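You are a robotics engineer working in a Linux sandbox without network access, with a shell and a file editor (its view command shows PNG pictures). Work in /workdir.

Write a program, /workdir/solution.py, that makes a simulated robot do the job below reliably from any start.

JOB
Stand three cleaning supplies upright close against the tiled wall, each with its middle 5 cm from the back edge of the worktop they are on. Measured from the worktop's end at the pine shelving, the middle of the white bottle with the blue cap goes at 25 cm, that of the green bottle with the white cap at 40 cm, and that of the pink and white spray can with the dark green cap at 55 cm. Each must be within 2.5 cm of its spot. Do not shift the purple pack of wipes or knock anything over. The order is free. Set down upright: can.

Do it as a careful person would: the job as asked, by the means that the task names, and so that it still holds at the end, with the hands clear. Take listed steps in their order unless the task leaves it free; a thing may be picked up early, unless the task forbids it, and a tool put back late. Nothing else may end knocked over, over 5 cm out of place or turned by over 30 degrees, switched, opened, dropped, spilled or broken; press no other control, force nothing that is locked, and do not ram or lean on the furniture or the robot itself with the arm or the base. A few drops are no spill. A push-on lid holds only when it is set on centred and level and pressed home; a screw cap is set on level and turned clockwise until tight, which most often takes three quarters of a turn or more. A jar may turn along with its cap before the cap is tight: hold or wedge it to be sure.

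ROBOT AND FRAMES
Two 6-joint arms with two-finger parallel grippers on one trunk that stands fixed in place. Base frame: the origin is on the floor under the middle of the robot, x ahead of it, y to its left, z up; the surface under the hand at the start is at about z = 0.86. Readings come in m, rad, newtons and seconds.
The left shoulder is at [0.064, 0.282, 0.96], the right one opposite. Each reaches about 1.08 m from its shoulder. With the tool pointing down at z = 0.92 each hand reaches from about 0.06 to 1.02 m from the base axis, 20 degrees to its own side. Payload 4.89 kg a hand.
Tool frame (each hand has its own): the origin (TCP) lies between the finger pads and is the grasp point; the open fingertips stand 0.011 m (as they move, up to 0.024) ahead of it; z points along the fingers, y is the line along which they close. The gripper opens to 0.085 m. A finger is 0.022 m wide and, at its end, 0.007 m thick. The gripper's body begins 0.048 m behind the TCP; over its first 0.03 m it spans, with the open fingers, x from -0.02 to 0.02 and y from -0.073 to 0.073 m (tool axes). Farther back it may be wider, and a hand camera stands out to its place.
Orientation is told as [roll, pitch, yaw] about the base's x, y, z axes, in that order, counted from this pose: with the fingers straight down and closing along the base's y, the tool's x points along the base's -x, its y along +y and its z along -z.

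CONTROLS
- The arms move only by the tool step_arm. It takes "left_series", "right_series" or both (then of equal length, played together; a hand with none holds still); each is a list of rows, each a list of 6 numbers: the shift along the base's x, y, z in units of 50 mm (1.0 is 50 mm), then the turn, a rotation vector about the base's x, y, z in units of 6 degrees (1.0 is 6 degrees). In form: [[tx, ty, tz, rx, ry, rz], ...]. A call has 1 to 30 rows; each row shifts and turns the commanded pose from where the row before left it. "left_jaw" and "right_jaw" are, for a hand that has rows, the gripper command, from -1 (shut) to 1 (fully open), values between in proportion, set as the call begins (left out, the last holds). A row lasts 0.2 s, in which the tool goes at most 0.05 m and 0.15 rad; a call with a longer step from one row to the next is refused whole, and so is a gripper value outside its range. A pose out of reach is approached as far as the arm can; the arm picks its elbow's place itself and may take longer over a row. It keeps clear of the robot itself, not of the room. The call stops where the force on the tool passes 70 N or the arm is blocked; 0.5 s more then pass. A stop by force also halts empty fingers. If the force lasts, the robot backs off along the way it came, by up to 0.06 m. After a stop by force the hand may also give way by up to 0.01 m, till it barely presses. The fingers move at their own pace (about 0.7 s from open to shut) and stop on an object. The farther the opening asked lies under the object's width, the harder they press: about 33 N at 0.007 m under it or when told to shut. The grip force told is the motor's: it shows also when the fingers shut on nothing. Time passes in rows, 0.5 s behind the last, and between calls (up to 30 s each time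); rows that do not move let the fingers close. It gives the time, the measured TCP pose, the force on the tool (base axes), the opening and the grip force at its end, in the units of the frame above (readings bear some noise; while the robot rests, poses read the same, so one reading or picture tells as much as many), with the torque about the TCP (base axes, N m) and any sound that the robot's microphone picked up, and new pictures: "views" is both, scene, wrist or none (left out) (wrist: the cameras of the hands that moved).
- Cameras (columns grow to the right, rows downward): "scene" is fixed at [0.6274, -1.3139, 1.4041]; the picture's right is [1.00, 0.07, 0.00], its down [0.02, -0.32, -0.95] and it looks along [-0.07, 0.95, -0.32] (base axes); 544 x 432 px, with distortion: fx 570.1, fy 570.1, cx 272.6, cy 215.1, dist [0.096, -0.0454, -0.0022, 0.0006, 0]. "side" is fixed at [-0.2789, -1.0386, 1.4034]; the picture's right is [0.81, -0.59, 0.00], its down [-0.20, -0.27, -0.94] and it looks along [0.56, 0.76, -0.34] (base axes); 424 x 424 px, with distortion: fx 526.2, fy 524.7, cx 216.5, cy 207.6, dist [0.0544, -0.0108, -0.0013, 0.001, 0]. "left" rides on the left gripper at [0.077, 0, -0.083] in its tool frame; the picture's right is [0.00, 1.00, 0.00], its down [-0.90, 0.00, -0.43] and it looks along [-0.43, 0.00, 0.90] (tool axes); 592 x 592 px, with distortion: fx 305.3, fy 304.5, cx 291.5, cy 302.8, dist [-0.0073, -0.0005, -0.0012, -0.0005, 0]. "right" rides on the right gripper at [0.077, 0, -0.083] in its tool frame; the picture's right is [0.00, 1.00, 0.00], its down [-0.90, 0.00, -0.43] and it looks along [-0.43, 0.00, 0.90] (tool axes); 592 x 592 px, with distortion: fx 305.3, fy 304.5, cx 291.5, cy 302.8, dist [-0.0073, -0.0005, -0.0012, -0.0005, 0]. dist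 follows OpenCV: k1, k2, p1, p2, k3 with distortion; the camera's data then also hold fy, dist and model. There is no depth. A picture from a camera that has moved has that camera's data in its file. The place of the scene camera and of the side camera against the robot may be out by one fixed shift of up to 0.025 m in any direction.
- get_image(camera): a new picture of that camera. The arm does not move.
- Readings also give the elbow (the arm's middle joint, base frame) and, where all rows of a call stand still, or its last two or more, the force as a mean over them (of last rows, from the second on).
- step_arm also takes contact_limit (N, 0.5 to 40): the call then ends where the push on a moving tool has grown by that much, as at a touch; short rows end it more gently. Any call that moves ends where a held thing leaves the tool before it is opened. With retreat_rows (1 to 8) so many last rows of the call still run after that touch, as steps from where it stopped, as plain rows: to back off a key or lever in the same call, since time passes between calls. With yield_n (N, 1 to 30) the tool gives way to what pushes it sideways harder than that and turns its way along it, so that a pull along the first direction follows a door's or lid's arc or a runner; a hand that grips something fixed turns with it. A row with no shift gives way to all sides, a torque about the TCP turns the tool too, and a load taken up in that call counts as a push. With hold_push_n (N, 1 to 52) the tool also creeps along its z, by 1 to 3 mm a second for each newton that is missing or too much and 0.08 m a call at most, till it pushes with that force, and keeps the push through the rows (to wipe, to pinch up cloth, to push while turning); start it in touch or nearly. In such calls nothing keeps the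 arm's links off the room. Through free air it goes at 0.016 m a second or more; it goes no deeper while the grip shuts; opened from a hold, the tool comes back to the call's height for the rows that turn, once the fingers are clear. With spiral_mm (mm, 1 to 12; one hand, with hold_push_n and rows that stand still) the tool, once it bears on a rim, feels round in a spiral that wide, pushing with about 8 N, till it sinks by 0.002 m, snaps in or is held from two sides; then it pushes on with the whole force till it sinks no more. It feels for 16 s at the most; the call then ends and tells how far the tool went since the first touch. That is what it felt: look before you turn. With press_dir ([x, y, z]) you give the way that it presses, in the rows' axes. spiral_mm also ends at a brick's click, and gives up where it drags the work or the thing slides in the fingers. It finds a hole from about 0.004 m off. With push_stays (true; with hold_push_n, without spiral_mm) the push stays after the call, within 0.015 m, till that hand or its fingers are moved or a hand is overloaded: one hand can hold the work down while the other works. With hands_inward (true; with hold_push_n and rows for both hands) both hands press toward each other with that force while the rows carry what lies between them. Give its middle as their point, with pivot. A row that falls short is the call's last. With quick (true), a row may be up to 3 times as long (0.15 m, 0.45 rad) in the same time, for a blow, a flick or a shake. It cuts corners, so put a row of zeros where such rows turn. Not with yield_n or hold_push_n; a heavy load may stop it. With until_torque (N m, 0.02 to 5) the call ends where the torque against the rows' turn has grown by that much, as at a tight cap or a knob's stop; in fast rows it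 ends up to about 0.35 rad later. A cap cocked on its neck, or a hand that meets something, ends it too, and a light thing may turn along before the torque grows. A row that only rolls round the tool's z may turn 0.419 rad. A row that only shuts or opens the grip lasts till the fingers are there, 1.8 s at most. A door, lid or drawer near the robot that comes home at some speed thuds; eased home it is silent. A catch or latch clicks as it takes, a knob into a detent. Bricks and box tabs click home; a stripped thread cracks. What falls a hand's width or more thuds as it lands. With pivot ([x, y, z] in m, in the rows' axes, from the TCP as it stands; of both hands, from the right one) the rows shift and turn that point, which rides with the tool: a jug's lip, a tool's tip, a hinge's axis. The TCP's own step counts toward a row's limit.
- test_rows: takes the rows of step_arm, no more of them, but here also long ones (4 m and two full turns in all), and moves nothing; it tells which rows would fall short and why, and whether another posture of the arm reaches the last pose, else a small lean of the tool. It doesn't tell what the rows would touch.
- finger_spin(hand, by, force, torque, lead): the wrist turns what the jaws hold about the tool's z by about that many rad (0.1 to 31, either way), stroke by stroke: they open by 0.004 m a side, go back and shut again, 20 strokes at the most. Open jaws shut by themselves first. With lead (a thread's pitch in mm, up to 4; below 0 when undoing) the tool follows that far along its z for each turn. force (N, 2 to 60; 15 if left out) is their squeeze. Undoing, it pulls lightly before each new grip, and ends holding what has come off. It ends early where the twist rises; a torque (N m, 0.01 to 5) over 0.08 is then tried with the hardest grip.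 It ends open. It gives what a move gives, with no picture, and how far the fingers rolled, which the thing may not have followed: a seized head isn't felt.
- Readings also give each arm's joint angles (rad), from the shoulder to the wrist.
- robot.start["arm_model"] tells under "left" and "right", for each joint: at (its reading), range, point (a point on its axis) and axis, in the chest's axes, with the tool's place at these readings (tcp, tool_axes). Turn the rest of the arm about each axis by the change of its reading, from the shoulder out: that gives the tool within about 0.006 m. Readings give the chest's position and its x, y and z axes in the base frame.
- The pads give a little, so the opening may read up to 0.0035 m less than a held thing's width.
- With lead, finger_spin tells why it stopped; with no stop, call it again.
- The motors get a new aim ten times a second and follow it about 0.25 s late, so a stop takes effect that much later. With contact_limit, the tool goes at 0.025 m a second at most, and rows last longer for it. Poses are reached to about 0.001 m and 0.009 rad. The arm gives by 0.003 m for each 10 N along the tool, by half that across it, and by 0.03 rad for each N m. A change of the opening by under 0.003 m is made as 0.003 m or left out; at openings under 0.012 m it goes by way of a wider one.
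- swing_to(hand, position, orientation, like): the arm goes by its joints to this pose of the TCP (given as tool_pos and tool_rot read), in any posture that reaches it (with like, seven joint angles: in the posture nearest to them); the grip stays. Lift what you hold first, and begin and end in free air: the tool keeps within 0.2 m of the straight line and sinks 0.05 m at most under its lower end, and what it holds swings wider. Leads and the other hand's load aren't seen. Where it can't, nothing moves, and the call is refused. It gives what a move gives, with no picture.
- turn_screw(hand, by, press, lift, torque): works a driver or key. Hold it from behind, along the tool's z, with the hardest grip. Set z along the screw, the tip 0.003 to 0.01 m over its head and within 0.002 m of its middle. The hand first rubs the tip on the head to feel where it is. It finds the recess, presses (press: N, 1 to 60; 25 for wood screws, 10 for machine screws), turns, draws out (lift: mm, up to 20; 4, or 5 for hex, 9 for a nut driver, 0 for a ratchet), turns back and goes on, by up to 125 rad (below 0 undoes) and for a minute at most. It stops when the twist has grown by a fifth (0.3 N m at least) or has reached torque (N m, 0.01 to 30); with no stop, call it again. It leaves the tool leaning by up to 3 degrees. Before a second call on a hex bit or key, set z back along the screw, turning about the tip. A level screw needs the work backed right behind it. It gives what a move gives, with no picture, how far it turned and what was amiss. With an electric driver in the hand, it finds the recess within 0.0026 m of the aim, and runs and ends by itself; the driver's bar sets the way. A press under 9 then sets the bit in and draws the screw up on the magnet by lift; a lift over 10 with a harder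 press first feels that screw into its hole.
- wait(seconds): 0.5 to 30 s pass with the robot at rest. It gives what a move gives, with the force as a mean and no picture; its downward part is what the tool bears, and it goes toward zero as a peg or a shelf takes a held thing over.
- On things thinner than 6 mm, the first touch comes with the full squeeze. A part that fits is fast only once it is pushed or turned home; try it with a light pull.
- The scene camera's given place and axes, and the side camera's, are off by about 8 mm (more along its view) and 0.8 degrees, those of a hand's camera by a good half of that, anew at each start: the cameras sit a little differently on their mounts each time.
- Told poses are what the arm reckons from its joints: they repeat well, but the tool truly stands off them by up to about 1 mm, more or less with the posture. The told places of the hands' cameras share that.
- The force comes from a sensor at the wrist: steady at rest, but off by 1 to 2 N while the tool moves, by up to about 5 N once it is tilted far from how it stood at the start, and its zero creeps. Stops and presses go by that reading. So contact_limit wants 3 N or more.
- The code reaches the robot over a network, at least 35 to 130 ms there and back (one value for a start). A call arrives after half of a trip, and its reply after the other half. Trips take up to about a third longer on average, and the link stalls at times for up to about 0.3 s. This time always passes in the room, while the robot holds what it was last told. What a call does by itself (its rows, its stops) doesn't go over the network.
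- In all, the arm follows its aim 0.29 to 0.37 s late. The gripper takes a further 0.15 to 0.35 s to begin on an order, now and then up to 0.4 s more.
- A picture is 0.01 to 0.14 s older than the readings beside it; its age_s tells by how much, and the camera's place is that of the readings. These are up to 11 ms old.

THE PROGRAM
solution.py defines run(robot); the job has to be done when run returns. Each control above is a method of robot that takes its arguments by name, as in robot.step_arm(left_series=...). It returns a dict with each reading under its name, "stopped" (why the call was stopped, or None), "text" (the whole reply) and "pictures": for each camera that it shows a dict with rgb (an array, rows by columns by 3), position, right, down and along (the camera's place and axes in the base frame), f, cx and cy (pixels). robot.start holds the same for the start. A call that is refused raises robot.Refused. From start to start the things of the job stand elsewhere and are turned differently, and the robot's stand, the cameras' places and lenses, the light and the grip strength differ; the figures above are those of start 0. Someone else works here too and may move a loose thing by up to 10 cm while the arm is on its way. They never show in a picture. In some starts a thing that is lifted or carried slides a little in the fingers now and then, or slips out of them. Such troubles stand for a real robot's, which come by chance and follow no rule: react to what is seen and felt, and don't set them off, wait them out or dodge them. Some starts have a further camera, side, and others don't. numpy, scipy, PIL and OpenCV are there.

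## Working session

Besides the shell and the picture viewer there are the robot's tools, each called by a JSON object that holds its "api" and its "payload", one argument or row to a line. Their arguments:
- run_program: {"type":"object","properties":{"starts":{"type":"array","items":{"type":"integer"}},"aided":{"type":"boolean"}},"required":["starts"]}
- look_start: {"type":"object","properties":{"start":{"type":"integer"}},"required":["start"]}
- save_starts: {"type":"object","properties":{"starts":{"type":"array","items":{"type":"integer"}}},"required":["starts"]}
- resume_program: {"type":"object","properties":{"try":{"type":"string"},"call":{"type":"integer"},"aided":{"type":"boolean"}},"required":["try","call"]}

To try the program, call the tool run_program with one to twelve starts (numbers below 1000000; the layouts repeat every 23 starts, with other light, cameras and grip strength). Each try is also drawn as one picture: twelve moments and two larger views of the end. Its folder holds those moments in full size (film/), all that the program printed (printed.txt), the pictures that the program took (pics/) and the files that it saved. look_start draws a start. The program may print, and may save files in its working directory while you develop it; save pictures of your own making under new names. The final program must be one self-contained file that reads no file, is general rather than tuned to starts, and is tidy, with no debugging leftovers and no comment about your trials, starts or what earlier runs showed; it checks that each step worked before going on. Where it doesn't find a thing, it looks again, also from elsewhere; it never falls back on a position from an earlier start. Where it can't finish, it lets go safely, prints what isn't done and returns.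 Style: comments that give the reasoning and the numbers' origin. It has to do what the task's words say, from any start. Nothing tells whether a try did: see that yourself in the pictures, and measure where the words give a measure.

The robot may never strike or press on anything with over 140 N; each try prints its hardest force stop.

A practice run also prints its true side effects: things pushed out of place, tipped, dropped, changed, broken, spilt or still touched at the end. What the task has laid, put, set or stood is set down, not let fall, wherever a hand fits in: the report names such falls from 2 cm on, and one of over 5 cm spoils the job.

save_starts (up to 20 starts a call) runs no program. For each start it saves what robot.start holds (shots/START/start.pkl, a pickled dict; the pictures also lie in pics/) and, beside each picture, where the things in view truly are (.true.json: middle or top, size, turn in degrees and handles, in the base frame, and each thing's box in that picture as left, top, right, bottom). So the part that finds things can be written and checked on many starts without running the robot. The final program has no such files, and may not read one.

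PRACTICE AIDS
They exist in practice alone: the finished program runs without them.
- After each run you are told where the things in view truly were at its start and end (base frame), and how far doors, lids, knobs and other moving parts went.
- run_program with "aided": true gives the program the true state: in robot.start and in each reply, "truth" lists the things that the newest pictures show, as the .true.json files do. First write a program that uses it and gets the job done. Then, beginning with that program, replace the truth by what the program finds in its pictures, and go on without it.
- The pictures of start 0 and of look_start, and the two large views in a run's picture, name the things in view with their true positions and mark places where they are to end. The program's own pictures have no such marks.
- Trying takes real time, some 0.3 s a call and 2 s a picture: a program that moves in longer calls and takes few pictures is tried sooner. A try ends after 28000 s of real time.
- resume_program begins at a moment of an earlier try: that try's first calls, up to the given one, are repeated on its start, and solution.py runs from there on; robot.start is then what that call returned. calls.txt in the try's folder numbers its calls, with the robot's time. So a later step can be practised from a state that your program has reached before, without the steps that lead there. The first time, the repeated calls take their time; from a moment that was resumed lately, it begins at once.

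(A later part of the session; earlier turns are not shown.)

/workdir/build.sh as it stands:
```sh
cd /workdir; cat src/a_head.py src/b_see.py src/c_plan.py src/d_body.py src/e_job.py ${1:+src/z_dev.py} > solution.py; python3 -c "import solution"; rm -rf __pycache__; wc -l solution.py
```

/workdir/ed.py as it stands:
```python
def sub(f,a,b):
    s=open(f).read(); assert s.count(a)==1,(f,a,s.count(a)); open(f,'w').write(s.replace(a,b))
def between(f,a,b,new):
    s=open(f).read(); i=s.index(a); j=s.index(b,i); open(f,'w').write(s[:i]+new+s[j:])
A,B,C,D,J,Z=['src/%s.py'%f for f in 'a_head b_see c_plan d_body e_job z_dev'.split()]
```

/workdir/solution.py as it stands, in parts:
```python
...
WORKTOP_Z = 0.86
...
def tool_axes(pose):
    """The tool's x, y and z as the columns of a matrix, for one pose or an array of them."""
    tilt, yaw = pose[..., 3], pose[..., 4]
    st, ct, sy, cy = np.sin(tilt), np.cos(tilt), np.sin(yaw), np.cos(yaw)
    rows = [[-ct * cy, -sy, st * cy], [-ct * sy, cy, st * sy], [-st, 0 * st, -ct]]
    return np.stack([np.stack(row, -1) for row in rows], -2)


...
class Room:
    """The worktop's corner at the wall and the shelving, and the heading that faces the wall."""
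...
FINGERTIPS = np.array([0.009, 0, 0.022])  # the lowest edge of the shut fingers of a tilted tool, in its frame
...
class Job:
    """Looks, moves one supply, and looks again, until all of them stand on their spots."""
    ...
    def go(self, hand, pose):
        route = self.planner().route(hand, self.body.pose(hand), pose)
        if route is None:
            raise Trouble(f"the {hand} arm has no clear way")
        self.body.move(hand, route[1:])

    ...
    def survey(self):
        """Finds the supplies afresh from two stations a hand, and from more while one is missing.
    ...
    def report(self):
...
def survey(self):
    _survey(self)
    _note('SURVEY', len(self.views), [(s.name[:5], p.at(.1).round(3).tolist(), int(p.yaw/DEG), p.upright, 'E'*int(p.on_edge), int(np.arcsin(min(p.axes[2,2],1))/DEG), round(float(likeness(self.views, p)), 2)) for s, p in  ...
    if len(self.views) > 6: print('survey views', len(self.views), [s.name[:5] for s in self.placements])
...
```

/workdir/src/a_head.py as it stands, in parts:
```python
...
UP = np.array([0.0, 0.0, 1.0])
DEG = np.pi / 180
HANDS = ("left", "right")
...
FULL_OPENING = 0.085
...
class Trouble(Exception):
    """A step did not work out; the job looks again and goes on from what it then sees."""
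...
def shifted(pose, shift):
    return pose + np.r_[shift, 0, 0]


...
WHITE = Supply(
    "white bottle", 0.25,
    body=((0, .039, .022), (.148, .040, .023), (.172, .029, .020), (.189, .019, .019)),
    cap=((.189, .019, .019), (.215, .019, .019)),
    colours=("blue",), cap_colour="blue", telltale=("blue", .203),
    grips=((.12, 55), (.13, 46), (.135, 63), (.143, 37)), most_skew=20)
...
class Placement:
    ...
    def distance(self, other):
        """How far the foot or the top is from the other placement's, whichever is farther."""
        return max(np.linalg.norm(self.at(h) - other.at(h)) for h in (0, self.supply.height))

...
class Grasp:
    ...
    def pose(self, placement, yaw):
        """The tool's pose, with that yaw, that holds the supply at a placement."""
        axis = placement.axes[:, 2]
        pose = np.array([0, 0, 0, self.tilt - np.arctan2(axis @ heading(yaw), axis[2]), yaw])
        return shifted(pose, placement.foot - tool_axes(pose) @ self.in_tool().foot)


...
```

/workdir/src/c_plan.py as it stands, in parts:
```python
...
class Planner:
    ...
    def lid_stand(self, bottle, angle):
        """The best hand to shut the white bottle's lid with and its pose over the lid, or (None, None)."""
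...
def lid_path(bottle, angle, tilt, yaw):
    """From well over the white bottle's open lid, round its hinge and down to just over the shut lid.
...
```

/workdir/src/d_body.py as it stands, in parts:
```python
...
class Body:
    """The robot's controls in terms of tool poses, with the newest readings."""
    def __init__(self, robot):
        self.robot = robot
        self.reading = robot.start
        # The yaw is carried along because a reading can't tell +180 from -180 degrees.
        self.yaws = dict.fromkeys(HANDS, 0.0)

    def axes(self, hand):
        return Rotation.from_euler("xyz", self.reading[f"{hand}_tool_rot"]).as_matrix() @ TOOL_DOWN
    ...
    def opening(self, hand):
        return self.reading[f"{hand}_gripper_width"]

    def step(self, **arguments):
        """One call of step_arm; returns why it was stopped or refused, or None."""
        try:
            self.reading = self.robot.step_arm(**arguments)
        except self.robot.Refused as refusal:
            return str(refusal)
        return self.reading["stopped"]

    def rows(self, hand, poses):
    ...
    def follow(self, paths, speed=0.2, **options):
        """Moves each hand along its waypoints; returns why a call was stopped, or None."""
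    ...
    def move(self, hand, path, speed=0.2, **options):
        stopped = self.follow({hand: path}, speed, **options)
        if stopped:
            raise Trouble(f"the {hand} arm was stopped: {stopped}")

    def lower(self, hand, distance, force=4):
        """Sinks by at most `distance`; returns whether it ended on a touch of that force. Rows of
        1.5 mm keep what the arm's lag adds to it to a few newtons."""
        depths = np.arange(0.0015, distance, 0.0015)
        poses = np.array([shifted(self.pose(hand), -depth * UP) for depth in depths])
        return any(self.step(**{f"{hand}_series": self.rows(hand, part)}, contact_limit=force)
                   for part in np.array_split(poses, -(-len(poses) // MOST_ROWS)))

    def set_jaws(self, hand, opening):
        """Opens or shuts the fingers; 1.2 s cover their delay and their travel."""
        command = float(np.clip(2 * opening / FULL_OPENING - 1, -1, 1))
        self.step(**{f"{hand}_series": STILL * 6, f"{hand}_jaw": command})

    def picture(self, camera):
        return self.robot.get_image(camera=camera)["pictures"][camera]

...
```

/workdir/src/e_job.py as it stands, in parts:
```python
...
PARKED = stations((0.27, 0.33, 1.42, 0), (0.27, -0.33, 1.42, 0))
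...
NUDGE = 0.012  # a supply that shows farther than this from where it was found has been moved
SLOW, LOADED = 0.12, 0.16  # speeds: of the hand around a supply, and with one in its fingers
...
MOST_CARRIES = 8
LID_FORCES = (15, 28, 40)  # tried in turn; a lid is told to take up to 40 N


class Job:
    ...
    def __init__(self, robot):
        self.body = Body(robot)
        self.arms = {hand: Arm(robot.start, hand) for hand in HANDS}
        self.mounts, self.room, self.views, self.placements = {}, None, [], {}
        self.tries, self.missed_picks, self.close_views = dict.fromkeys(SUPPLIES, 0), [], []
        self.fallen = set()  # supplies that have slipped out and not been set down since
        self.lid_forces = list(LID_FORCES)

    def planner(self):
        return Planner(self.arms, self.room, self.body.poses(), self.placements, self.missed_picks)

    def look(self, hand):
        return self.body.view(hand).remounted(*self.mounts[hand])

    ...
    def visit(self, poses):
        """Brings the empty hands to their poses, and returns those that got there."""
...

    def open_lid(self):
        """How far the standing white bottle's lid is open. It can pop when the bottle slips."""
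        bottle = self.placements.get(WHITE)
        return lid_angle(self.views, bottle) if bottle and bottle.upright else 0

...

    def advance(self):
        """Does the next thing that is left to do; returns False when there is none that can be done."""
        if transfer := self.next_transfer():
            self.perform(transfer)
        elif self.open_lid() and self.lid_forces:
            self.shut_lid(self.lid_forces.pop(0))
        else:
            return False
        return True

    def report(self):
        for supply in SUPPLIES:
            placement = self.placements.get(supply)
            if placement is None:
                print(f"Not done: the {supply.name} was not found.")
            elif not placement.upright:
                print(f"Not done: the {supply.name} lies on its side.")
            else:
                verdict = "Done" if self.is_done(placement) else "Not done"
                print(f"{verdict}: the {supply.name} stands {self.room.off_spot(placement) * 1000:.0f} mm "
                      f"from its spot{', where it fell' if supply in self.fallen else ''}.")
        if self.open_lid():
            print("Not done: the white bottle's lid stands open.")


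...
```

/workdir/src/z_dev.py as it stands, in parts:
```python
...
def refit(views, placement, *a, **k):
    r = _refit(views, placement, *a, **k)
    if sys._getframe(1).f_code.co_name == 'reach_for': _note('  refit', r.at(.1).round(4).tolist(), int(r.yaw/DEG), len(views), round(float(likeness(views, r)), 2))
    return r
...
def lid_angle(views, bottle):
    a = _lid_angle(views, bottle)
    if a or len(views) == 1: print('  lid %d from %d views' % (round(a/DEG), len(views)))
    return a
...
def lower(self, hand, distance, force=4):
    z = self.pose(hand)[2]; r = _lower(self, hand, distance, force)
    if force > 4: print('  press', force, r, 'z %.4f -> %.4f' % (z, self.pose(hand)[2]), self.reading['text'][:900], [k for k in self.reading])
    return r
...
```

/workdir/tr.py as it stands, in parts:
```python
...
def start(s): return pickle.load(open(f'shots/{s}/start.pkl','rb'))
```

View /tmp/m4.png

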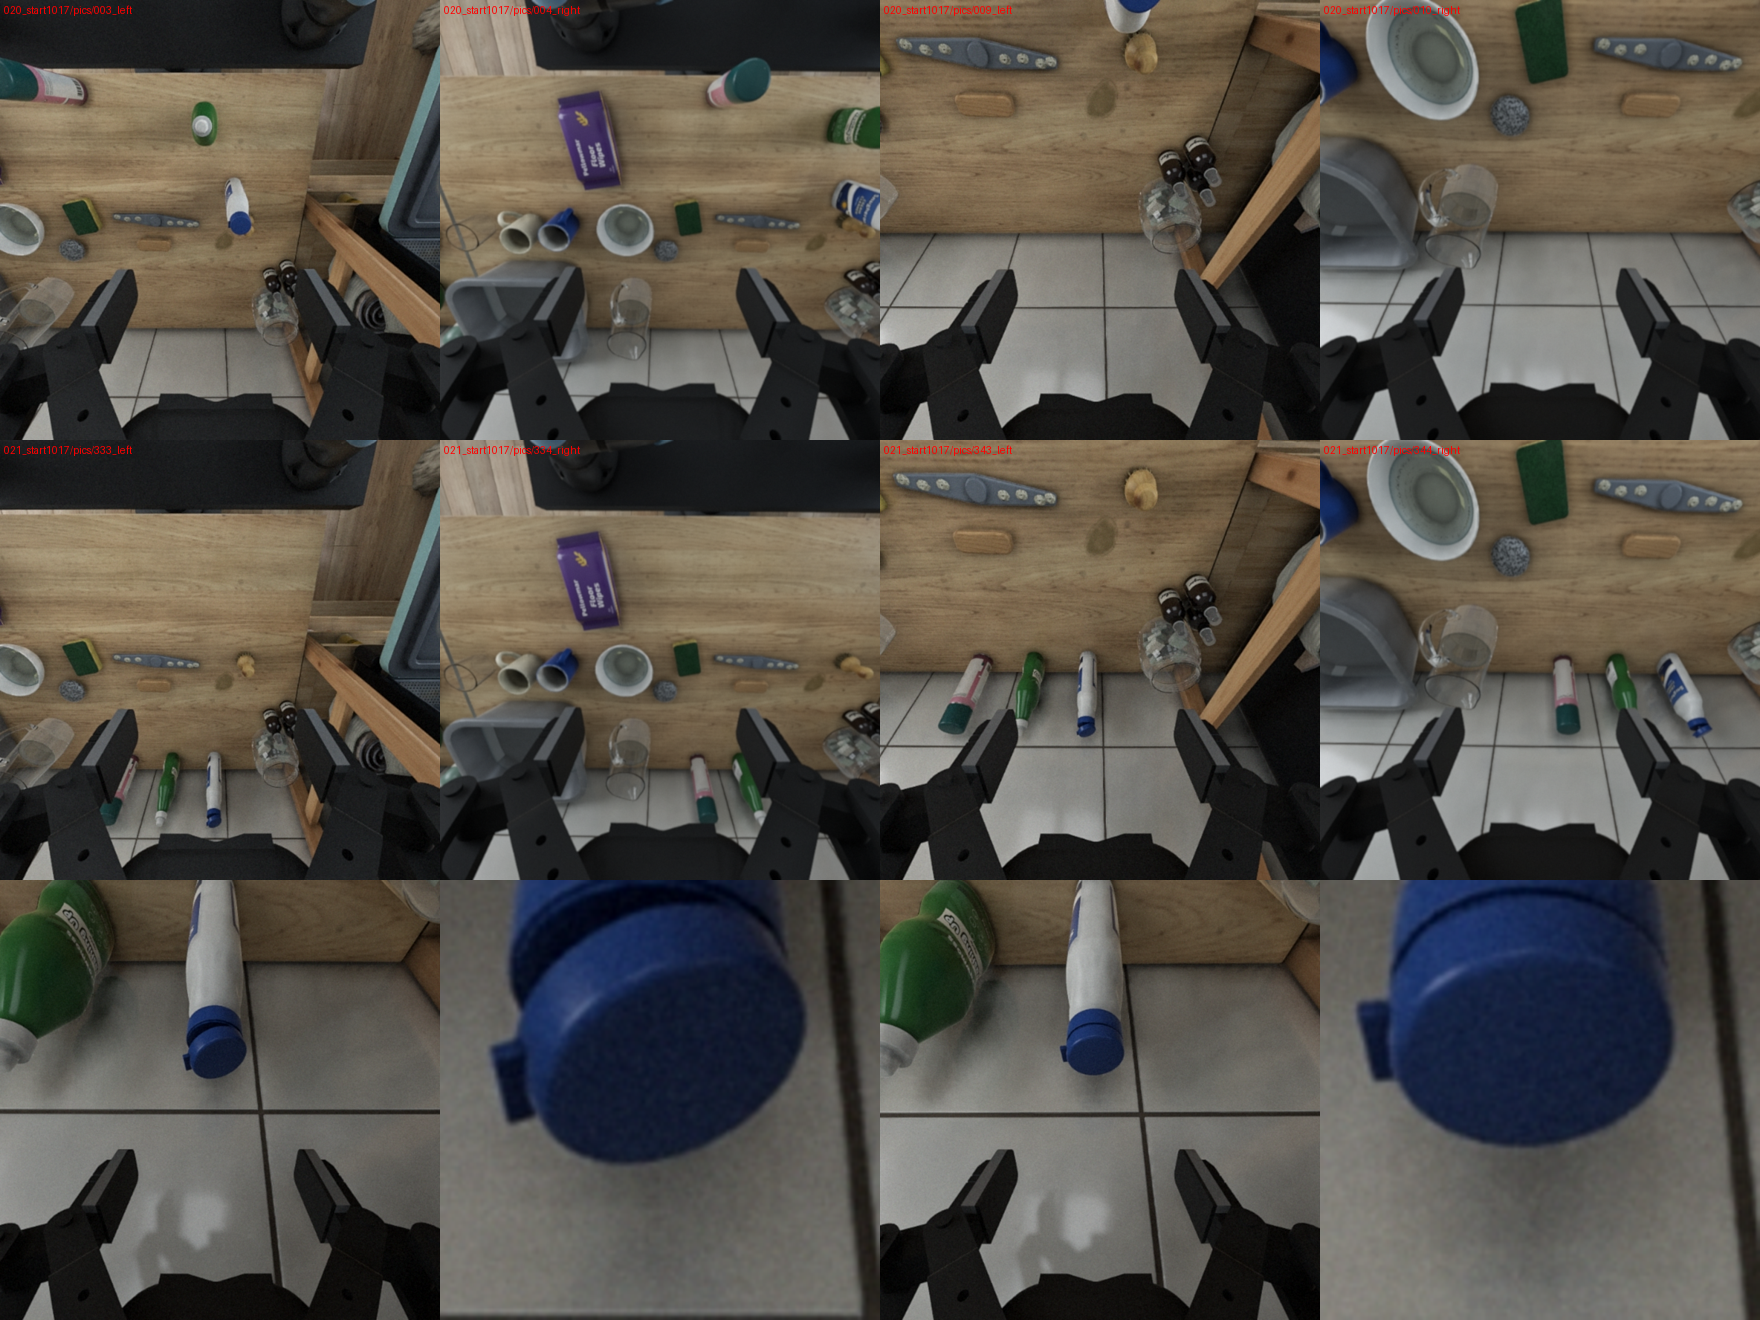

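```bash
cd /workdir && tail -25 runs/021_start1017/calls.txt; cat src/a_head.py src/b_see.py src/c_plan.py src/d_body.py > solution.py; cat >> solution.py <<'E'


def run(robot):
    b = Body(robot); h = 'left'
    z0 = b.pose(h)
    for f in (15, 22, 28, 40):
        r = b.lower(h, 0.025, f)
        t = b.reading['text']
        print(f, r, b.pose(h).round(4), b.reading['left_ft_force'], t[t.index('chest axes'):].split('\n')[1:])
        b.follow({h: [shifted(z0, .002*UP)]}, .05)
    b.follow({h: [shifted(z0, .05*UP)]}, .1)
    b.set_jaws(h, FULL_OPENING); b.picture(h)
E
```

```text
306 683.4 s get_image
307 683.6 s get_image
308 689.2 s step_arm
309 691.4 s step_arm
310 697.5 s step_arm
311 697.6 s get_image
312 700.5 s step_arm
313 703.9 s step_arm
314 708.8 s step_arm
315 711.3 s step_arm
316 713.9 s step_arm
317 716.8 s step_arm
318 716.9 s get_image
319 723.0 s step_arm
320 724.8 s step_arm
321 728.1 s step_arm
322 731.5 s step_arm
323 731.6 s get_image
324 731.8 s get_image
325 734.6 s step_arm
326 737.4 s step_arm
327 737.5 s get_image
328 737.6 s get_image
329 743.7 s step_arm
330 745.9 s step_arm
```

{"api": "resume_program", "payload": {
  "try": "021_start1017",
  "call": 314
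}}

```text
start 1017: the program ran to its end; ended at 734 s after 11 calls; force stops 0; side effects: none; picture: runs/022_start1017/film.png
truly, at the start (base frame, m): cream cleaner middle [0.463, 0.246, 0.963], turned 0.0 degrees; kitchen unit worktop top [0.591, -0.203, 0.86], turned -90.0 degrees; washing-up liquid middle [0.293, 0.178, 0.972], turned 0.0 degrees; air freshener can middle [0.228, -0.119, 0.957], turned 71.0 degrees; pack of floor wipes middle [0.337, -0.414, 0.886], turned -171.0 degrees; cream cleaner flip lid middle [0.463, 0.246, 1.07], turned to -0.0 degrees (shut 0.0, open 150.0); wooden scrubbing brush middle [0.54, 0.28, 0.907], turned 0.0 degrees; steel scourer middle [0.64, -0.23, 0.877]; sponge middle [0.53, -0.17, 0.876]; vinegar bowl middle [0.55, -0.34, 0.894], turned 0.0 degrees; water jug middle [0.78, -0.34, 0.965], turned -160.0 degrees; water mister button middle [0.734, 0.371, 0.981], slid to -0.0 (shut 0.0, open 0.004); water mister cap middle [0.734, 0.371, 0.978], turned -70.0 degrees; vinegar mister cap middle [0.703, 0.42, 0.978], turned -70.0 degrees; towel roll middle [0.616, 0.53, 1.051]; soap mister cap middle [0.75, 0.428, 0.978], turned -70.0 degrees
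truly, at the end (base frame, m): cream cleaner middle [0.937, 0.193, 0.963], turned 1.0 degrees; kitchen unit worktop top [0.591, -0.203, 0.86], turned -90.0 degrees; washing-up liquid middle [0.939, 0.044, 0.972], turned -179.0 degrees; air freshener can middle [0.937, -0.106, 0.957], turned 43.0 degrees; pack of floor wipes middle [0.337, -0.414, 0.886], turned -171.0 degrees; cream cleaner flip lid middle [0.937, 0.193, 1.07], turned to -0.0 degrees (shut 0.0, open 150.0); lid middle [0.937, -0.106, 1.05], turned 43.0 degrees; tablet jar middle [0.842, 0.384, 0.933], turned 0.0 degrees; water mister button middle [0.734, 0.371, 0.981], slid to -0.0 (shut 0.0, open 0.004); water mister cap middle [0.734, 0.371, 0.978], turned -70.0 degrees; soap mister cap middle [0.75, 0.428, 0.978], turned -70.0 degrees; water mister middle [0.734, 0.371, 0.915], turned -70.0 degrees; vinegar mister cap middle [0.703, 0.42, 0.978], turned -70.0 degrees; soap mister middle [0.75, 0.428, 0.915], turned -70.0 degrees; vinegar mister middle [0.703, 0.42, 0.915], turned -70.0 degrees; nail brush middle [0.615, 0.02, 0.877], turned 88.0 degrees
truly, parts that move: cream cleaner flip lid turns from 0 (shut) to 150 (open) degrees: -0 at the start, -0 to 20.1 on the way, -0 at the end; water mister button slides from 0 (shut) to 4 (open) mm: -0 at the start, -0 to -0 on the way, -0 at the end; sign slider slides from 0 (shut) to 58 (open) mm: 0 at the start, 0 to 0 on the way, 0 at the end; sesame jar lid turns from 0 (shut) to 150 (open) degrees: -0 at the start, -0 to -0 on the way, -0 at the end; vinegar mister button slides from 0 (shut) to 4 (open) mm: -0 at the start, -0 to -0 on the way, -0 at the end; soap mister button slides from 0 (shut) to 4 (open) mm: -0 at the start, -0 to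 -0 on the way, -0 at the end
15 True [ 0.9333  0.1886  1.103   0.625  -0.0081] [1.0, -0.1, 2.7] ["stopped in row 9 (left hand): the force on the tool changed by as much as was asked; the commanded pose now lies on the row's line, as far along as the tool got"]
22 True [ 0.9331  0.1888  1.1007  0.611  -0.0151] [-0.3, -0.8, 2.2] ['heard: click', "stopped in row 14 (left hand): the force on the tool changed by as much as was asked; the commanded pose now lies on the row's line, as far along as the tool got"]
28 True [ 0.9341  0.1891  1.1007  0.611  -0.007 ] [0.5, -0.1, 2.1] ["stopped in row 16 (left hand): the force on the tool changed by as much as was asked; the commanded pose now lies on the row's line, as far along as the tool got"]
40 False [ 0.9336  0.189   1.1003  0.624  -0.0059] [4.8, -0.9, 30.3] []
```

```bash
cd /workdir && python3 - <<'E'
from ed import *
sub(D,'''        self.yaws = dict.fromkeys(HANDS, 0.0)
''','''        self.yaws = dict.fromkeys(HANDS, 0.0)
        self.clicks = 0  # how many the microphone has picked up
''')
sub(D,'''            return str(refusal)
''','''            return str(refusal)
        self.clicks += "click" in self.reading["text"]
''')
sub(J,'''LID_FORCES = (15, 28, 40)  # tried in turn; a lid is told to take up to 40 N
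''','''MOST_LID_TRIES = 3
''')
sub(J,'''        self.lid_forces = list(LID_FORCES)
''','''        self.lid_tries, self.lid_unlatched = 0, False  # a lid that rests on its catch looks shut
''')
between(J,'    def open_lid(self):','    def advance(self):','''    def seen_lid(self):
        """How far the standing white bottle's lid shows open. It can pop when the bottle slips."""
        bottle = self.placements.get(WHITE)
        return lid_angle(self.views, bottle) if bottle and bottle.upright else 0

    def press_lid(self, hand, over):
        """From the pose over the white bottle, aims anew from a picture and presses the lid till it clicks."""
        found, view = self.placements[WHITE], self.look(hand)
        if found.distance(refit([view], found, freedoms=2)) > NUDGE:
            raise Trouble("the bottle is not where it was")
        bottle = refit([*self.views, view], found, reaches=(0.005, 0.002))
        angle = lid_angle([view], bottle)
        if angle == 0:
            return
        if abs(angle) > 75 * DEG:  # it would have to be pushed sideways, where 0.7 N tip the bottle
            raise Trouble("it stands too far open to be pressed down")
        self.lid_unlatched, clicks = True, self.body.clicks
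        _, start, *arc = lid_path(bottle, angle, *over[3:])
        self.body.set_jaws(hand, 0)
        self.body.move(hand, [np.r_[start[:2], over[2:]], start], SLOW, contact_limit=4)
        self.body.follow({hand: arc}, 0.01, contact_limit=4)
        # A touch first, then harder up to the 40 N that a lid may take. The arm gives by up to 1 mm a newton.
        for force in (4, 20, 30, 40):
            if not self.body.lower(hand, min(0.012 + 0.001 * force, 0.045), force):
                raise Trouble("the fingertips missed it")
            if self.body.clicks > clicks:
                self.lid_unlatched = False
                return
        raise Trouble("it did not click")

    def shut_lid(self):
        """However that goes, the hand takes a close look for the next survey, and ends open and parked."""
        self.lid_tries += 1
        hand, over = self.planner().lid_stand(self.placements[WHITE], self.seen_lid())
        if hand and self.visit({hand: over}):
            try:
                self.press_lid(hand, over)
            except Trouble as trouble:
                print(f"The white bottle's lid is not shut yet: {trouble}.")
            self.body.follow({hand: [np.r_[self.body.pose(hand)[:2], over[2:]], over]}, SLOW)
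            self.body.set_jaws(hand, FULL_OPENING)
            self.close_views = [self.look(hand)]
        self.visit(PARKED)

''')
sub(J,'''        elif self.open_lid() and self.lid_forces:
            self.shut_lid(self.lid_forces.pop(0))''','''        elif self.seen_lid() and self.lid_tries < MOST_LID_TRIES:
            self.shut_lid()''')
sub(J,'''        if self.open_lid():
            print("Not done: the white bottle's lid stands open.")''','''        if self.seen_lid() or self.lid_unlatched:
            print("Not done: the white bottle's lid is not shut.")''')
sub(Z,"self.reading['text'][:900], [k for k in self.reading])","'clicks', self.clicks)")
sub(Z,"if force > 4: print('  press'","if force > 4 or self.opening(hand) < .005: print('  press'")
E
sh build.sh dev; sed -n 196,232p runs/020_start1017/calls.txt | tr '\n' ';'
```

```text
1586 solution.py
196 451.1 s step_arm;197 451.2 s get_image;198 455.0 s step_arm;199 455.1 s get_image;200 458.9 s step_arm;201 461.8 s step_arm;202 461.9 s get_image;203 463.7 s step_arm;204 463.8 s get_image;205 466.5 s step_arm;206 466.6 s get_image;207 469.2 s step_arm;208 469.3 s get_image;209 472.1 s step_arm;210 472.2 s get_image;211 474.4 s step_arm;212 476.4 s step_arm;213 478.6 s step_arm;214 483.8 s step_arm;215 486.5 s step_arm;216 489.9 s step_arm;217 493.3 s step_arm;218 493.4 s get_image;219 493.6 s get_image;220 496.2 s step_arm;221 499.0 s step_arm;222 499.1 s get_image;223 499.2 s get_image;224 505.4 s step_arm;225 507.6 s step_arm;226 512.9 s step_arm;227 513.0 s get_image;228 516.8 s step_arm;229 516.9 s get_image;230 520.7 s step_arm;231 523.4 s step_arm;232 523.5 s get_image;
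```

{"api": "resume_program", "payload": {
  "try": "020_start1017",
  "call": 195
}}

```text
start 1017: the program ran to its end; ended at 727 s after 127 calls; force stops 0; side effects: none; picture: runs/023_start1017/film.png
truly, at the start (base frame, m): cream cleaner middle [0.463, 0.246, 0.963], turned 0.0 degrees; kitchen unit worktop top [0.591, -0.203, 0.86], turned -90.0 degrees; washing-up liquid middle [0.293, 0.178, 0.972], turned 0.0 degrees; air freshener can middle [0.228, -0.119, 0.957], turned 71.0 degrees; pack of floor wipes middle [0.337, -0.414, 0.886], turned -171.0 degrees; cream cleaner flip lid middle [0.463, 0.246, 1.07], turned to -0.0 degrees (shut 0.0, open 150.0); wooden scrubbing brush middle [0.54, 0.28, 0.907], turned 0.0 degrees; steel scourer middle [0.64, -0.23, 0.877]; sponge middle [0.53, -0.17, 0.876]; vinegar bowl middle [0.55, -0.34, 0.894], turned 0.0 degrees; water jug middle [0.78, -0.34, 0.965], turned -160.0 degrees; water mister button middle [0.734, 0.371, 0.981], slid to -0.0 (shut 0.0, open 0.004); water mister cap middle [0.734, 0.371, 0.978], turned -70.0 degrees; vinegar mister cap middle [0.703, 0.42, 0.978], turned -70.0 degrees; towel roll middle [0.616, 0.53, 1.051]; soap mister cap middle [0.75, 0.428, 0.978], turned -70.0 degrees
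truly, at the end (base frame, m): cream cleaner middle [0.938, 0.193, 0.963], turned 1.0 degrees; kitchen unit worktop top [0.591, -0.203, 0.86], turned -90.0 degrees; washing-up liquid middle [0.939, 0.044, 0.972], turned -179.0 degrees; air freshener can middle [0.937, -0.106, 0.957], turned 43.0 degrees; pack of floor wipes middle [0.337, -0.414, 0.886], turned -171.0 degrees; sesame jar middle [0.582, 0.568, 1.544], turned -90.0 degrees; sign slider middle [0.592, 0.573, 1.278], slid to 0.0 (shut 0.0, open 0.058)
truly, parts that move: cream cleaner flip lid turns from 0 (shut) to 150 (open) degrees: -0 at the start, -0 to 35.5 on the way, -0 at the end; water mister button slides from 0 (shut) to 4 (open) mm: -0 at the start, -0 to -0 on the way, -0 at the end; sign slider slides from 0 (shut) to 58 (open) mm: 0 at the start, 0 to 0 on the way, 0 at the end; sesame jar lid turns from 0 (shut) to 150 (open) degrees: -0 at the start, -0 to -0 on the way, -0 at the end; vinegar mister button slides from 0 (shut) to 4 (open) mm: -0 at the start, -0 to -0 on the way, -0 at the end; soap mister button slides from 0 (shut) to 4 (open) mm: -0 at the start, -0 to -0 on the way, -0 at the end
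room 0.993 0.444 -0.1
white l h143 t37 w0 yaw -5 op85 ->[0.05 0.25] 
  stop t=515 stopped in row 6 (left hand): the held thing left the tool; the comman
The white bottle needs another try: it slipped out of the fingers.
white l h143 t37 w0 yaw -3 op85 ->[0.05 0.25] 
  stop t=569 stopped in row 7 (left hand): the held thing left the tool; the comman
The white bottle needs another try: it slipped out of the fingers.
white l h143 t37 w0 yaw -4 op85 ->[0.05 0.25] 
  lid -25 from 4 views
  lid -25 from 4 views
  lid -25 from 1 views
  press 4 True z 1.1033 -> 1.1031 clicks 0
  stop t=693 stopped in row 13 (left hand): the force on the tool changed by as muc
  press 20 True z 1.1031 -> 1.1008 clicks 1
Done: the white bottle stands 3 mm from its spot.
Done: the green bottle stands 4 mm from its spot.
Done: the spray can stands 4 mm from its spot.
clock 727 real 372 pics 47
```

```bash
cd /workdir && grep -n -B1 -A14 "SURVEY" runs/023_start1017/log.txt | tail -42 | cut -c1-220; tail -28 runs/023_start1017/calls.txt | tr '\n' ';'; grep ROOM runs/023_start1017/log.txt
```

```text
73-  step l t=561.8 [0.722, 0.197, 1.003, 0.653, -0.063] w 0.0853 F [-0.4, -0.3, 0.4] {'contact_limit': 6} 
74-  step l t=564.5 [0.722, 0.196, 1.003, 0.647, -0.064] w 0.0452 F [-1.4, 0.0, 0.4] {'left_jaw': -1.0} 
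75-  picture 23 left
76-  step l t=566.3 [0.722, 0.197, 1.028, 0.642, -0.063] w 0.0452 F [-0.3, -0.6, -7.1] {} 
77-  picture 24 left
--
93-  step r t=601.9 [0.27, -0.33, 1.42, 0.002, -0.004] w 0.0853 F [0.1, 0.5, 0.1] {} 
94:SURVEY 4 [('white', [0.735, 0.2, 0.96], -4, np.True_, '', 89, 0.49), ('green', [0.939, 0.045, 0.96], -2, np.True_, '', 89, 0.37), ('spray', [0.938, -0.105, 0.96], 0, np.True_, '', 90, 0.47)]
95-PERFORM Grasp(supply=Supply(name='white bottle', spot=0.25, body=((0, 0.039, 0.022), (0.148, 0.04, 0.023), (0.172, 0.029, 0.02), (0.189, 0.019, 0.019)), cap=((0.189, 0.019, 0.019), (0.215, 0.019, 0.019)), colours=('bl
96-  step l t=608.1 [0.724, 0.201, 1.135, 0.642, -0.082] w 0.0847 F [-0.7, -0.3, -0.2] {} 
97-  picture 29 left
98-  refit [0.7372, 0.1994, 0.96] -4 1 0.55
99-  refit [0.7362, 0.2, 0.96] -2 5 0.5
100-  step l t=612.0 [0.725, 0.201, 1.07, 0.646, -0.082] w 0.0847 F [-0.2, -0.5, 0.0] {'contact_limit': 6} 
101-  picture 30 left
102-  refit [0.7377, 0.1994, 0.96] -4 1 0.42
103-  refit [0.7365, 0.2002, 0.96] -1 6 0.49
104-  step l t=615.9 [0.725, 0.201, 1.002, 0.651, -0.082] w 0.0847 F [0.0, -0.6, 0.7] {'contact_limit': 6} 
105-  step l t=618.9 [0.725, 0.2, 1.002, 0.651, -0.082] w 0.0452 F [0.0, -1.3, 0.8] {'left_jaw': -1.0} 
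106-  picture 31 left
107-  step l t=620.7 [0.725, 0.201, 1.028, 0.647, -0.083] w 0.0452 F [-0.2, -0.4, -7.0] {} 
108-  picture 32 left
--
134-  step r t=671.1 [0.269, -0.33, 1.42, 0.005, -0.0] w 0.0853 F [0.2, 0.4, 0.1] {} 
135:SURVEY 4 [('white', [0.941, 0.195, 0.96], 7, np.True_, '', 89, 0.37), ('green', [0.938, 0.045, 0.96], -1, np.True_, '', 89, 0.38), ('spray', [0.938, -0.105, 0.96], 0, np.True_, '', 90, 0.47)]
136-  step l t=677.3 [0.937, 0.196, 1.159, 0.611, -0.001] w 0.0847 F [-1.1, -0.2, -0.6] {} 
137-  picture 41 left
138-  step l t=680.3 [0.936, 0.196, 1.159, 0.611, -0.001] w 0.0 F [-1.0, -0.3, -0.2] {'left_jaw': -1.0} 
139-  step l t=683.6 [0.932, 0.206, 1.116, 0.611, -0.001] w 0.0 F [0.3, -0.3, 0.1] {'contact_limit': 4} 
140-  step l t=688.6 [0.935, 0.189, 1.103, 0.611, -0.0] w 0.0 F [-0.3, -0.7, 0.7] {'contact_limit': 4} 
141-  step l t=690.0 [0.935, 0.189, 1.103, 0.611, -0.001] w 0.0 F [-0.1, 0.2, 1.6] {'contact_limit': 4} stopped in row 4 (left hand): the force on the tool changed by as much as was asked; the commanded pose now lies on 
142-  step l t=693.2 [0.934, 0.188, 1.101, 0.623, -0.001] w 0.0 F [0.3, -0.8, 2.1] {'contact_limit': 20} stopped in row 13 (left hand): the force on the tool changed by as much as was asked; the commanded pose now lies o
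143-  step l t=695.8 [0.937, 0.196, 1.158, 0.602, -0.002] w 0.0 F [-0.1, -0.4, -0.5] {} 
144-  step l t=698.5 [0.937, 0.196, 1.158, 0.601, -0.001] w 0.0847 F [-0.2, -0.8, -0.6] {'left_jaw': 1.0} 
145-  picture 42 left
146-  step l t=704.7 [0.271, 0.33, 1.418, -0.002, -0.005] w 0.0847 F [1.0, 0.3, 0.5] {} 
147-  step r t=706.3 [0.27, -0.33, 1.42, -0.004, 0.0] w 0.0853 F [0.2, 0.3, 0.2] {} 
148-  step l t=709.6 [0.573, 0.214, 1.26, 0.381, 0.001] w 0.0847 F [-0.7, 0.0, -0.5] {} 
149-  step r t=713.0 [0.572, -0.175, 1.26, 0.391, -0.002] w 0.0853 F [1.0, -2.0, -0.7] {} 
--
157-  step r t=727.0 [0.27, -0.33, 1.42, -0.0, 0.003] w 0.0853 F [0.3, 0.2, -0.1] {} 
158:SURVEY 5 [('white', [0.939, 0.194, 0.96], 6, np.True_, '', 90, 0.47), ('green', [0.938, 0.045, 0.96], 0, np.True_, '', 90, 0.34), ('spray', [0.938, -0.105, 0.96], 0, np.True_, '', 90, 0.47)]
295 660.1 s step_arm;296 662.9 s step_arm;297 663.0 s get_image;298 663.1 s get_image;299 669.0 s step_arm;300 671.1 s step_arm;301 677.3 s step_arm;302 677.4 s get_image;303 680.3 s step_arm;304 683.6 s step_arm;305 688.6 s step_arm;306 690.0 s step_arm;307 693.2 s step_arm;308 695.8 s step_arm;309 698.5 s step_arm;310 698.6 s get_image;311 704.7 s step_arm;312 706.3 s step_arm;313 709.6 s step_arm;314 713.0 s step_arm;315 713.1 s get_image;316 713.3 s get_image;317 715.9 s step_arm;318 718.7 s step_arm;319 718.8 s get_image;320 719.0 s get_image;321 724.8 s step_arm;322 727.0 s step_arm;ROOM Room(x=np.float64(0.9927447351819509), y=np.float64(0.44358642990881936), yaw=np.float64(-0.0012750584894415417)) {'left': (array([ 0.00044603, -0.00215649, -0.0017099 ]), array([-0.00063591,  0.0009568 , -0.00138229])), 'right': (array([-0.00235235, -0.00096194, -0.00521038]), array([ 0.00340298, -0.00438104, -0.00682509]))}
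```

```bash
cd /workdir && cat > src/z_lidtest.py <<'E'


def run(robot):
    robot.start.setdefault('arm_model', _ARM_MODEL)
    job = Job(robot); b = job.body; h = 'left'; A = np.array
    job.room = Room(0.99274, 0.44359, -0.00128)
    job.mounts = {'left': (A([0.00044603, -0.00215649, -0.0017099]), A([-0.00063591, 0.0009568, -0.00138229])), 'right': (A([-0.00235235, -0.00096194, -0.00521038]), A([0.00340298, -0.00438104, -0.00682509]))}
    over = b.pose(h)
    def at(y, z):  # y: from the axis toward the tab
        p = np.r_[0.938, 0.1935 - y, WORKTOP_Z + z, over[3:]]
        return shifted(p, -tool_axes(p) @ FINGERTIPS)
    def tab(a, off): return at(-.019 + .0435*np.cos(a*DEG) - .005*np.sin(a*DEG) + off, .204 + .0435*np.sin(a*DEG) + .005*np.cos(a*DEG) - .014)
    b.follow({h: [at(.035, .275), tab(25, .016)]}, .1)
    b.follow({h: [tab(a, .004) for a in range(25, TARGET + 1, 5)]}, .01)
    b.follow({h: [tab(TARGET, .025), at(.03, .275), over]}, .05)
    b.set_jaws(h, FULL_OPENING); b.picture(h)
    job.visit(PARKED)
    job.survey()
    while job.advance():
        job.survey()
    job.report()
TARGET = 70
E
sh build.sh dev; cat src/z_lidtest.py >> solution.py
```

```text
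1586 solution.py
```

{"api": "resume_program", "payload": {
  "try": "023_start1017",
  "call": 303
}}

```text
start 1017: the program ran to its end; ended at 1120 s after 176 calls; force stops 0; side effects: none; picture: runs/024_start1017/film.png
truly, at the start (base frame, m): cream cleaner middle [0.463, 0.246, 0.963], turned 0.0 degrees; kitchen unit worktop top [0.591, -0.203, 0.86], turned -90.0 degrees; washing-up liquid middle [0.293, 0.178, 0.972], turned 0.0 degrees; air freshener can middle [0.228, -0.119, 0.957], turned 71.0 degrees; pack of floor wipes middle [0.337, -0.414, 0.886], turned -171.0 degrees; cream cleaner flip lid middle [0.463, 0.246, 1.07], turned to -0.0 degrees (shut 0.0, open 150.0); wooden scrubbing brush middle [0.54, 0.28, 0.907], turned 0.0 degrees; steel scourer middle [0.64, -0.23, 0.877]; sponge middle [0.53, -0.17, 0.876]; vinegar bowl middle [0.55, -0.34, 0.894], turned 0.0 degrees; water jug middle [0.78, -0.34, 0.965], turned -160.0 degrees; water mister button middle [0.734, 0.371, 0.981], slid to -0.0 (shut 0.0, open 0.004); water mister cap middle [0.734, 0.371, 0.978], turned -70.0 degrees; vinegar mister cap middle [0.703, 0.42, 0.978], turned -70.0 degrees; towel roll middle [0.616, 0.53, 1.051]; soap mister cap middle [0.75, 0.428, 0.978], turned -70.0 degrees
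truly, at the end (base frame, m): cream cleaner middle [0.937, 0.193, 0.963], turned 40.0 degrees; kitchen unit worktop top [0.591, -0.203, 0.86], turned -90.0 degrees; washing-up liquid middle [0.939, 0.044, 0.972], turned -179.0 degrees; air freshener can middle [0.937, -0.106, 0.957], turned 43.0 degrees; pack of floor wipes middle [0.337, -0.414, 0.886], turned -171.0 degrees; sesame jar middle [0.582, 0.568, 1.544], turned -90.0 degrees; sign slider middle [0.592, 0.573, 1.278], slid to 0.0 (shut 0.0, open 0.058)
truly, parts that move: cream cleaner flip lid turns from 0 (shut) to 150 (open) degrees: -0 at the start, -0 to 41.7 on the way, -0 at the end; water mister button slides from 0 (shut) to 4 (open) mm: -0 at the start, -0 to -0 on the way, -0 at the end; sign slider slides from 0 (shut) to 58 (open) mm: 0 at the start, 0 to 0 on the way, 0 at the end; sesame jar lid turns from 0 (shut) to 150 (open) degrees: -0 at the start, -0 to -0 on the way, -0 at the end; vinegar mister button slides from 0 (shut) to 4 (open) mm: -0 at the start, -0 to -0 on the way, -0 at the end; soap mister button slides from 0 (shut) to 4 (open) mm: -0 at the start, -0 to -0 on the way, -0 at the end; top kitchen unit drawer slides from 0 (shut) to 655 (open) mm: 0 at the start, 0 to 0 on the way, 0 at the end
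  stop t=687 stopped in row 4 (left hand): the held thing left the tool; the comman
white r h100 t52 w1 yaw -70 op85 ->[0.64 0.27] 
  lies [0.683 0.244 0.031] -70  -4
  stop t=773 stopped in row 10 (right hand): the held thing left the tool; the comm
The white bottle needs another try: it slipped out of the fingers.
white r h100 t52 w1 yaw -61 op85 ->[0.65 0.32] 
  lies [0.672 0.273 0.023] -61  0
white l h120 t55 w0 yaw 45 op85 ->[0.05 0.25] 
  slid h154 b13 t54
white l h120 t55 w0 yaw 39 op85 ->[0.05 0.25] 
  stop t=957 stopped in row 8 (left hand): the held thing left the tool; the comman
The white bottle needs another try: it slipped out of the fingers.
white l h120 t55 w0 yaw 41 op85 ->[0.05 0.25] 
  lid -35 from 4 views
  lid -35 from 4 views
  lid -35 from 1 views
  press 4 True z 1.1031 -> 1.1030 clicks 0
  stop t=1085 stopped in row 13 (left hand): the force on the tool changed by as muc
  press 20 True z 1.1030 -> 1.1007 clicks 1
Done: the white bottle stands 4 mm from its spot.
Done: the green bottle stands 5 mm from its spot.
Done: the spray can stands 4 mm from its spot.
```

```bash
cd /workdir && ls runs/024_start1017 && ls runs/024_start1017/pics | grep png | head -20 | tr '\n' ' '; echo; sed -n 300,325p runs/024_start1017/calls.txt | tr '\n' ';'; echo; tail -5 solution.py; ls runs | tail -4
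```

```text
calls.txt
film
film.png
pics
printed.txt
solution.py
358_left.png 363_left.png 364_right.png 368_left.png 369_right.png 373_right.png 375_right.png 379_right.png 381_right.png 389_left.png 390_right.png 393_left.png 394_right.png 399_right.png 401_right.png 404_right.png 406_right.png 408_right.png 410_right.png 412_right.png 
300 674.5 s step_arm;301 680.6 s step_arm;302 680.8 s get_image;303 685.3 s step_arm;304 686.6 s step_arm;305 692.1 s step_arm;306 697.7 s step_arm;307 703.3 s step_arm;308 708.1 s step_arm;309 711.0 s step_arm;310 711.1 s get_image;311 717.4 s step_arm;312 719.0 s step_arm;313 722.4 s step_arm;314 725.8 s step_arm;315 726.0 s get_image;316 726.2 s get_image;317 728.9 s step_arm;318 731.6 s step_arm;319 731.7 s get_image;320 731.9 s get_image;321 738.2 s step_arm;322 740.4 s step_arm;323 757.5 s step_arm;324 757.6 s get_image;325 762.1 s step_arm;
    job.survey()
    while job.advance():
        job.survey()
    job.report()
TARGET = 70
021_start1017
022_start1017
023_start1017
024_start1017
```

View /workdir/runs/024_start1017/film.png

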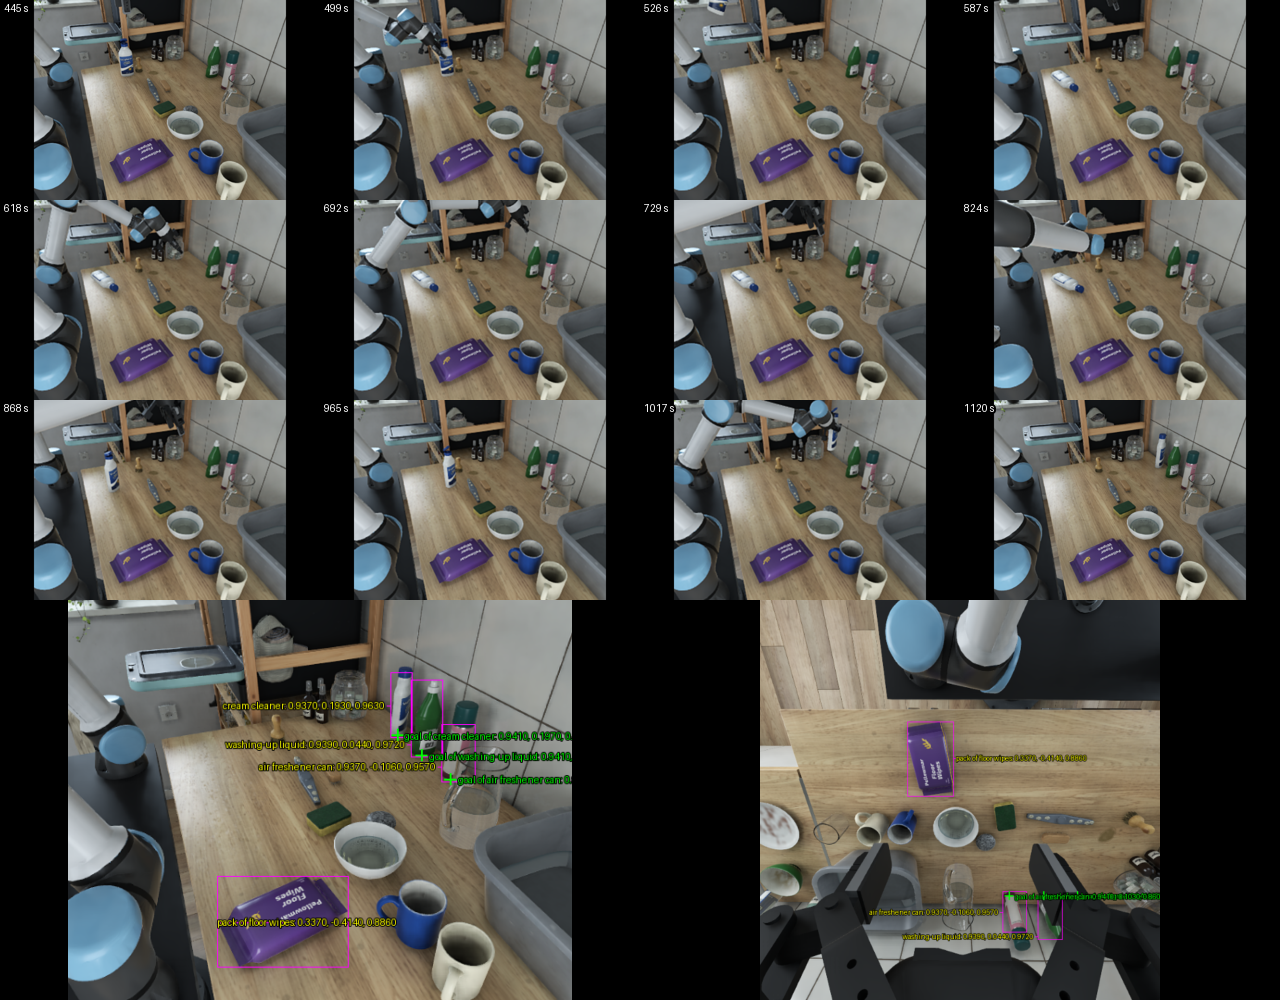

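```bash
cd /workdir && python3 - <<'E'
from ed import *
T='src/z_lidtest.py'
sub(T,"    over = b.pose(h)\n","    over = np.array([0.937, 0.196, 1.159, 0.611, 0.0]); job.go(h, over); b.picture(h); b.set_jaws(h, 0)\n")
sub(T,"tab(25, .016)","tab(20, .016)")
sub(T,"range(25, TARGET","range(20, TARGET")
sub(T,"0.938, 0.1935 - y","0.937, 0.1935 - y")
E
sh build.sh dev; cat src/z_lidtest.py >> solution.py
```

```text
1586 solution.py
```

{"api": "resume_program", "payload": {
  "try": "020_start1017",
  "call": 285
}}

```text
start 1017: the program ran to its end; ended at 818 s after 72 calls; force stops 0; side effects: none; picture: runs/025_start1017/film.png
truly, at the start (base frame, m): cream cleaner middle [0.463, 0.246, 0.963], turned 0.0 degrees; kitchen unit worktop top [0.591, -0.203, 0.86], turned -90.0 degrees; washing-up liquid middle [0.293, 0.178, 0.972], turned 0.0 degrees; air freshener can middle [0.228, -0.119, 0.957], turned 71.0 degrees; pack of floor wipes middle [0.337, -0.414, 0.886], turned -171.0 degrees; cream cleaner flip lid middle [0.463, 0.246, 1.07], turned to -0.0 degrees (shut 0.0, open 150.0); wooden scrubbing brush middle [0.54, 0.28, 0.907], turned 0.0 degrees; steel scourer middle [0.64, -0.23, 0.877]; sponge middle [0.53, -0.17, 0.876]; vinegar bowl middle [0.55, -0.34, 0.894], turned 0.0 degrees; water jug middle [0.78, -0.34, 0.965], turned -160.0 degrees; water mister button middle [0.734, 0.371, 0.981], slid to -0.0 (shut 0.0, open 0.004); water mister cap middle [0.734, 0.371, 0.978], turned -70.0 degrees; vinegar mister cap middle [0.703, 0.42, 0.978], turned -70.0 degrees; towel roll middle [0.616, 0.53, 1.051]; soap mister cap middle [0.75, 0.428, 0.978], turned -70.0 degrees
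truly, at the end (base frame, m): cream cleaner middle [0.937, 0.193, 0.963], turned 1.0 degrees; kitchen unit worktop top [0.591, -0.203, 0.86], turned -90.0 degrees; washing-up liquid middle [0.939, 0.044, 0.972], turned -179.0 degrees; air freshener can middle [0.937, -0.106, 0.957], turned 43.0 degrees; pack of floor wipes middle [0.337, -0.414, 0.886], turned -171.0 degrees; sesame jar middle [0.582, 0.568, 1.544], turned -90.0 degrees; sign slider middle [0.592, 0.573, 1.278], slid to 0.0 (shut 0.0, open 0.058)
truly, parts that move: cream cleaner flip lid turns from 0 (shut) to 150 (open) degrees: -0 at the start, -0 to 87.3 on the way, 87.3 at the end; water mister button slides from 0 (shut) to 4 (open) mm: -0 at the start, -0 to -0 on the way, -0 at the end; sign slider slides from 0 (shut) to 58 (open) mm: 0 at the start, 0 to 0 on the way, 0 at the end; soap mister button slides from 0 (shut) to 4 (open) mm: -0 at the start, -0 to -0 on the way, -0 at the end; vinegar mister button slides from 0 (shut) to 4 (open) mm: -0 at the start, -0 to -0 on the way, -0 at the end
  lid -85 from 4 views
  lid -85 from 4 views
  lid -85 from 1 views
The white bottle's lid is not shut yet: it stands too far open to be pressed down.
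  lid -85 from 5 views
  lid -85 from 5 views
  lid -85 from 1 views
The white bottle's lid is not shut yet: it stands too far open to be pressed down.
  lid -85 from 5 views
  lid -85 from 5 views
  lid -85 from 1 views
The white bottle's lid is not shut yet: it stands too far open to be pressed down.
  lid -85 from 5 views
Done: the white bottle stands 5 mm from its spot.
Done: the green bottle stands 5 mm from its spot.
Done: the spray can stands 5 mm from its spot.
  lid -85 from 5 views
Not done: the white bottle's lid is not shut.
```

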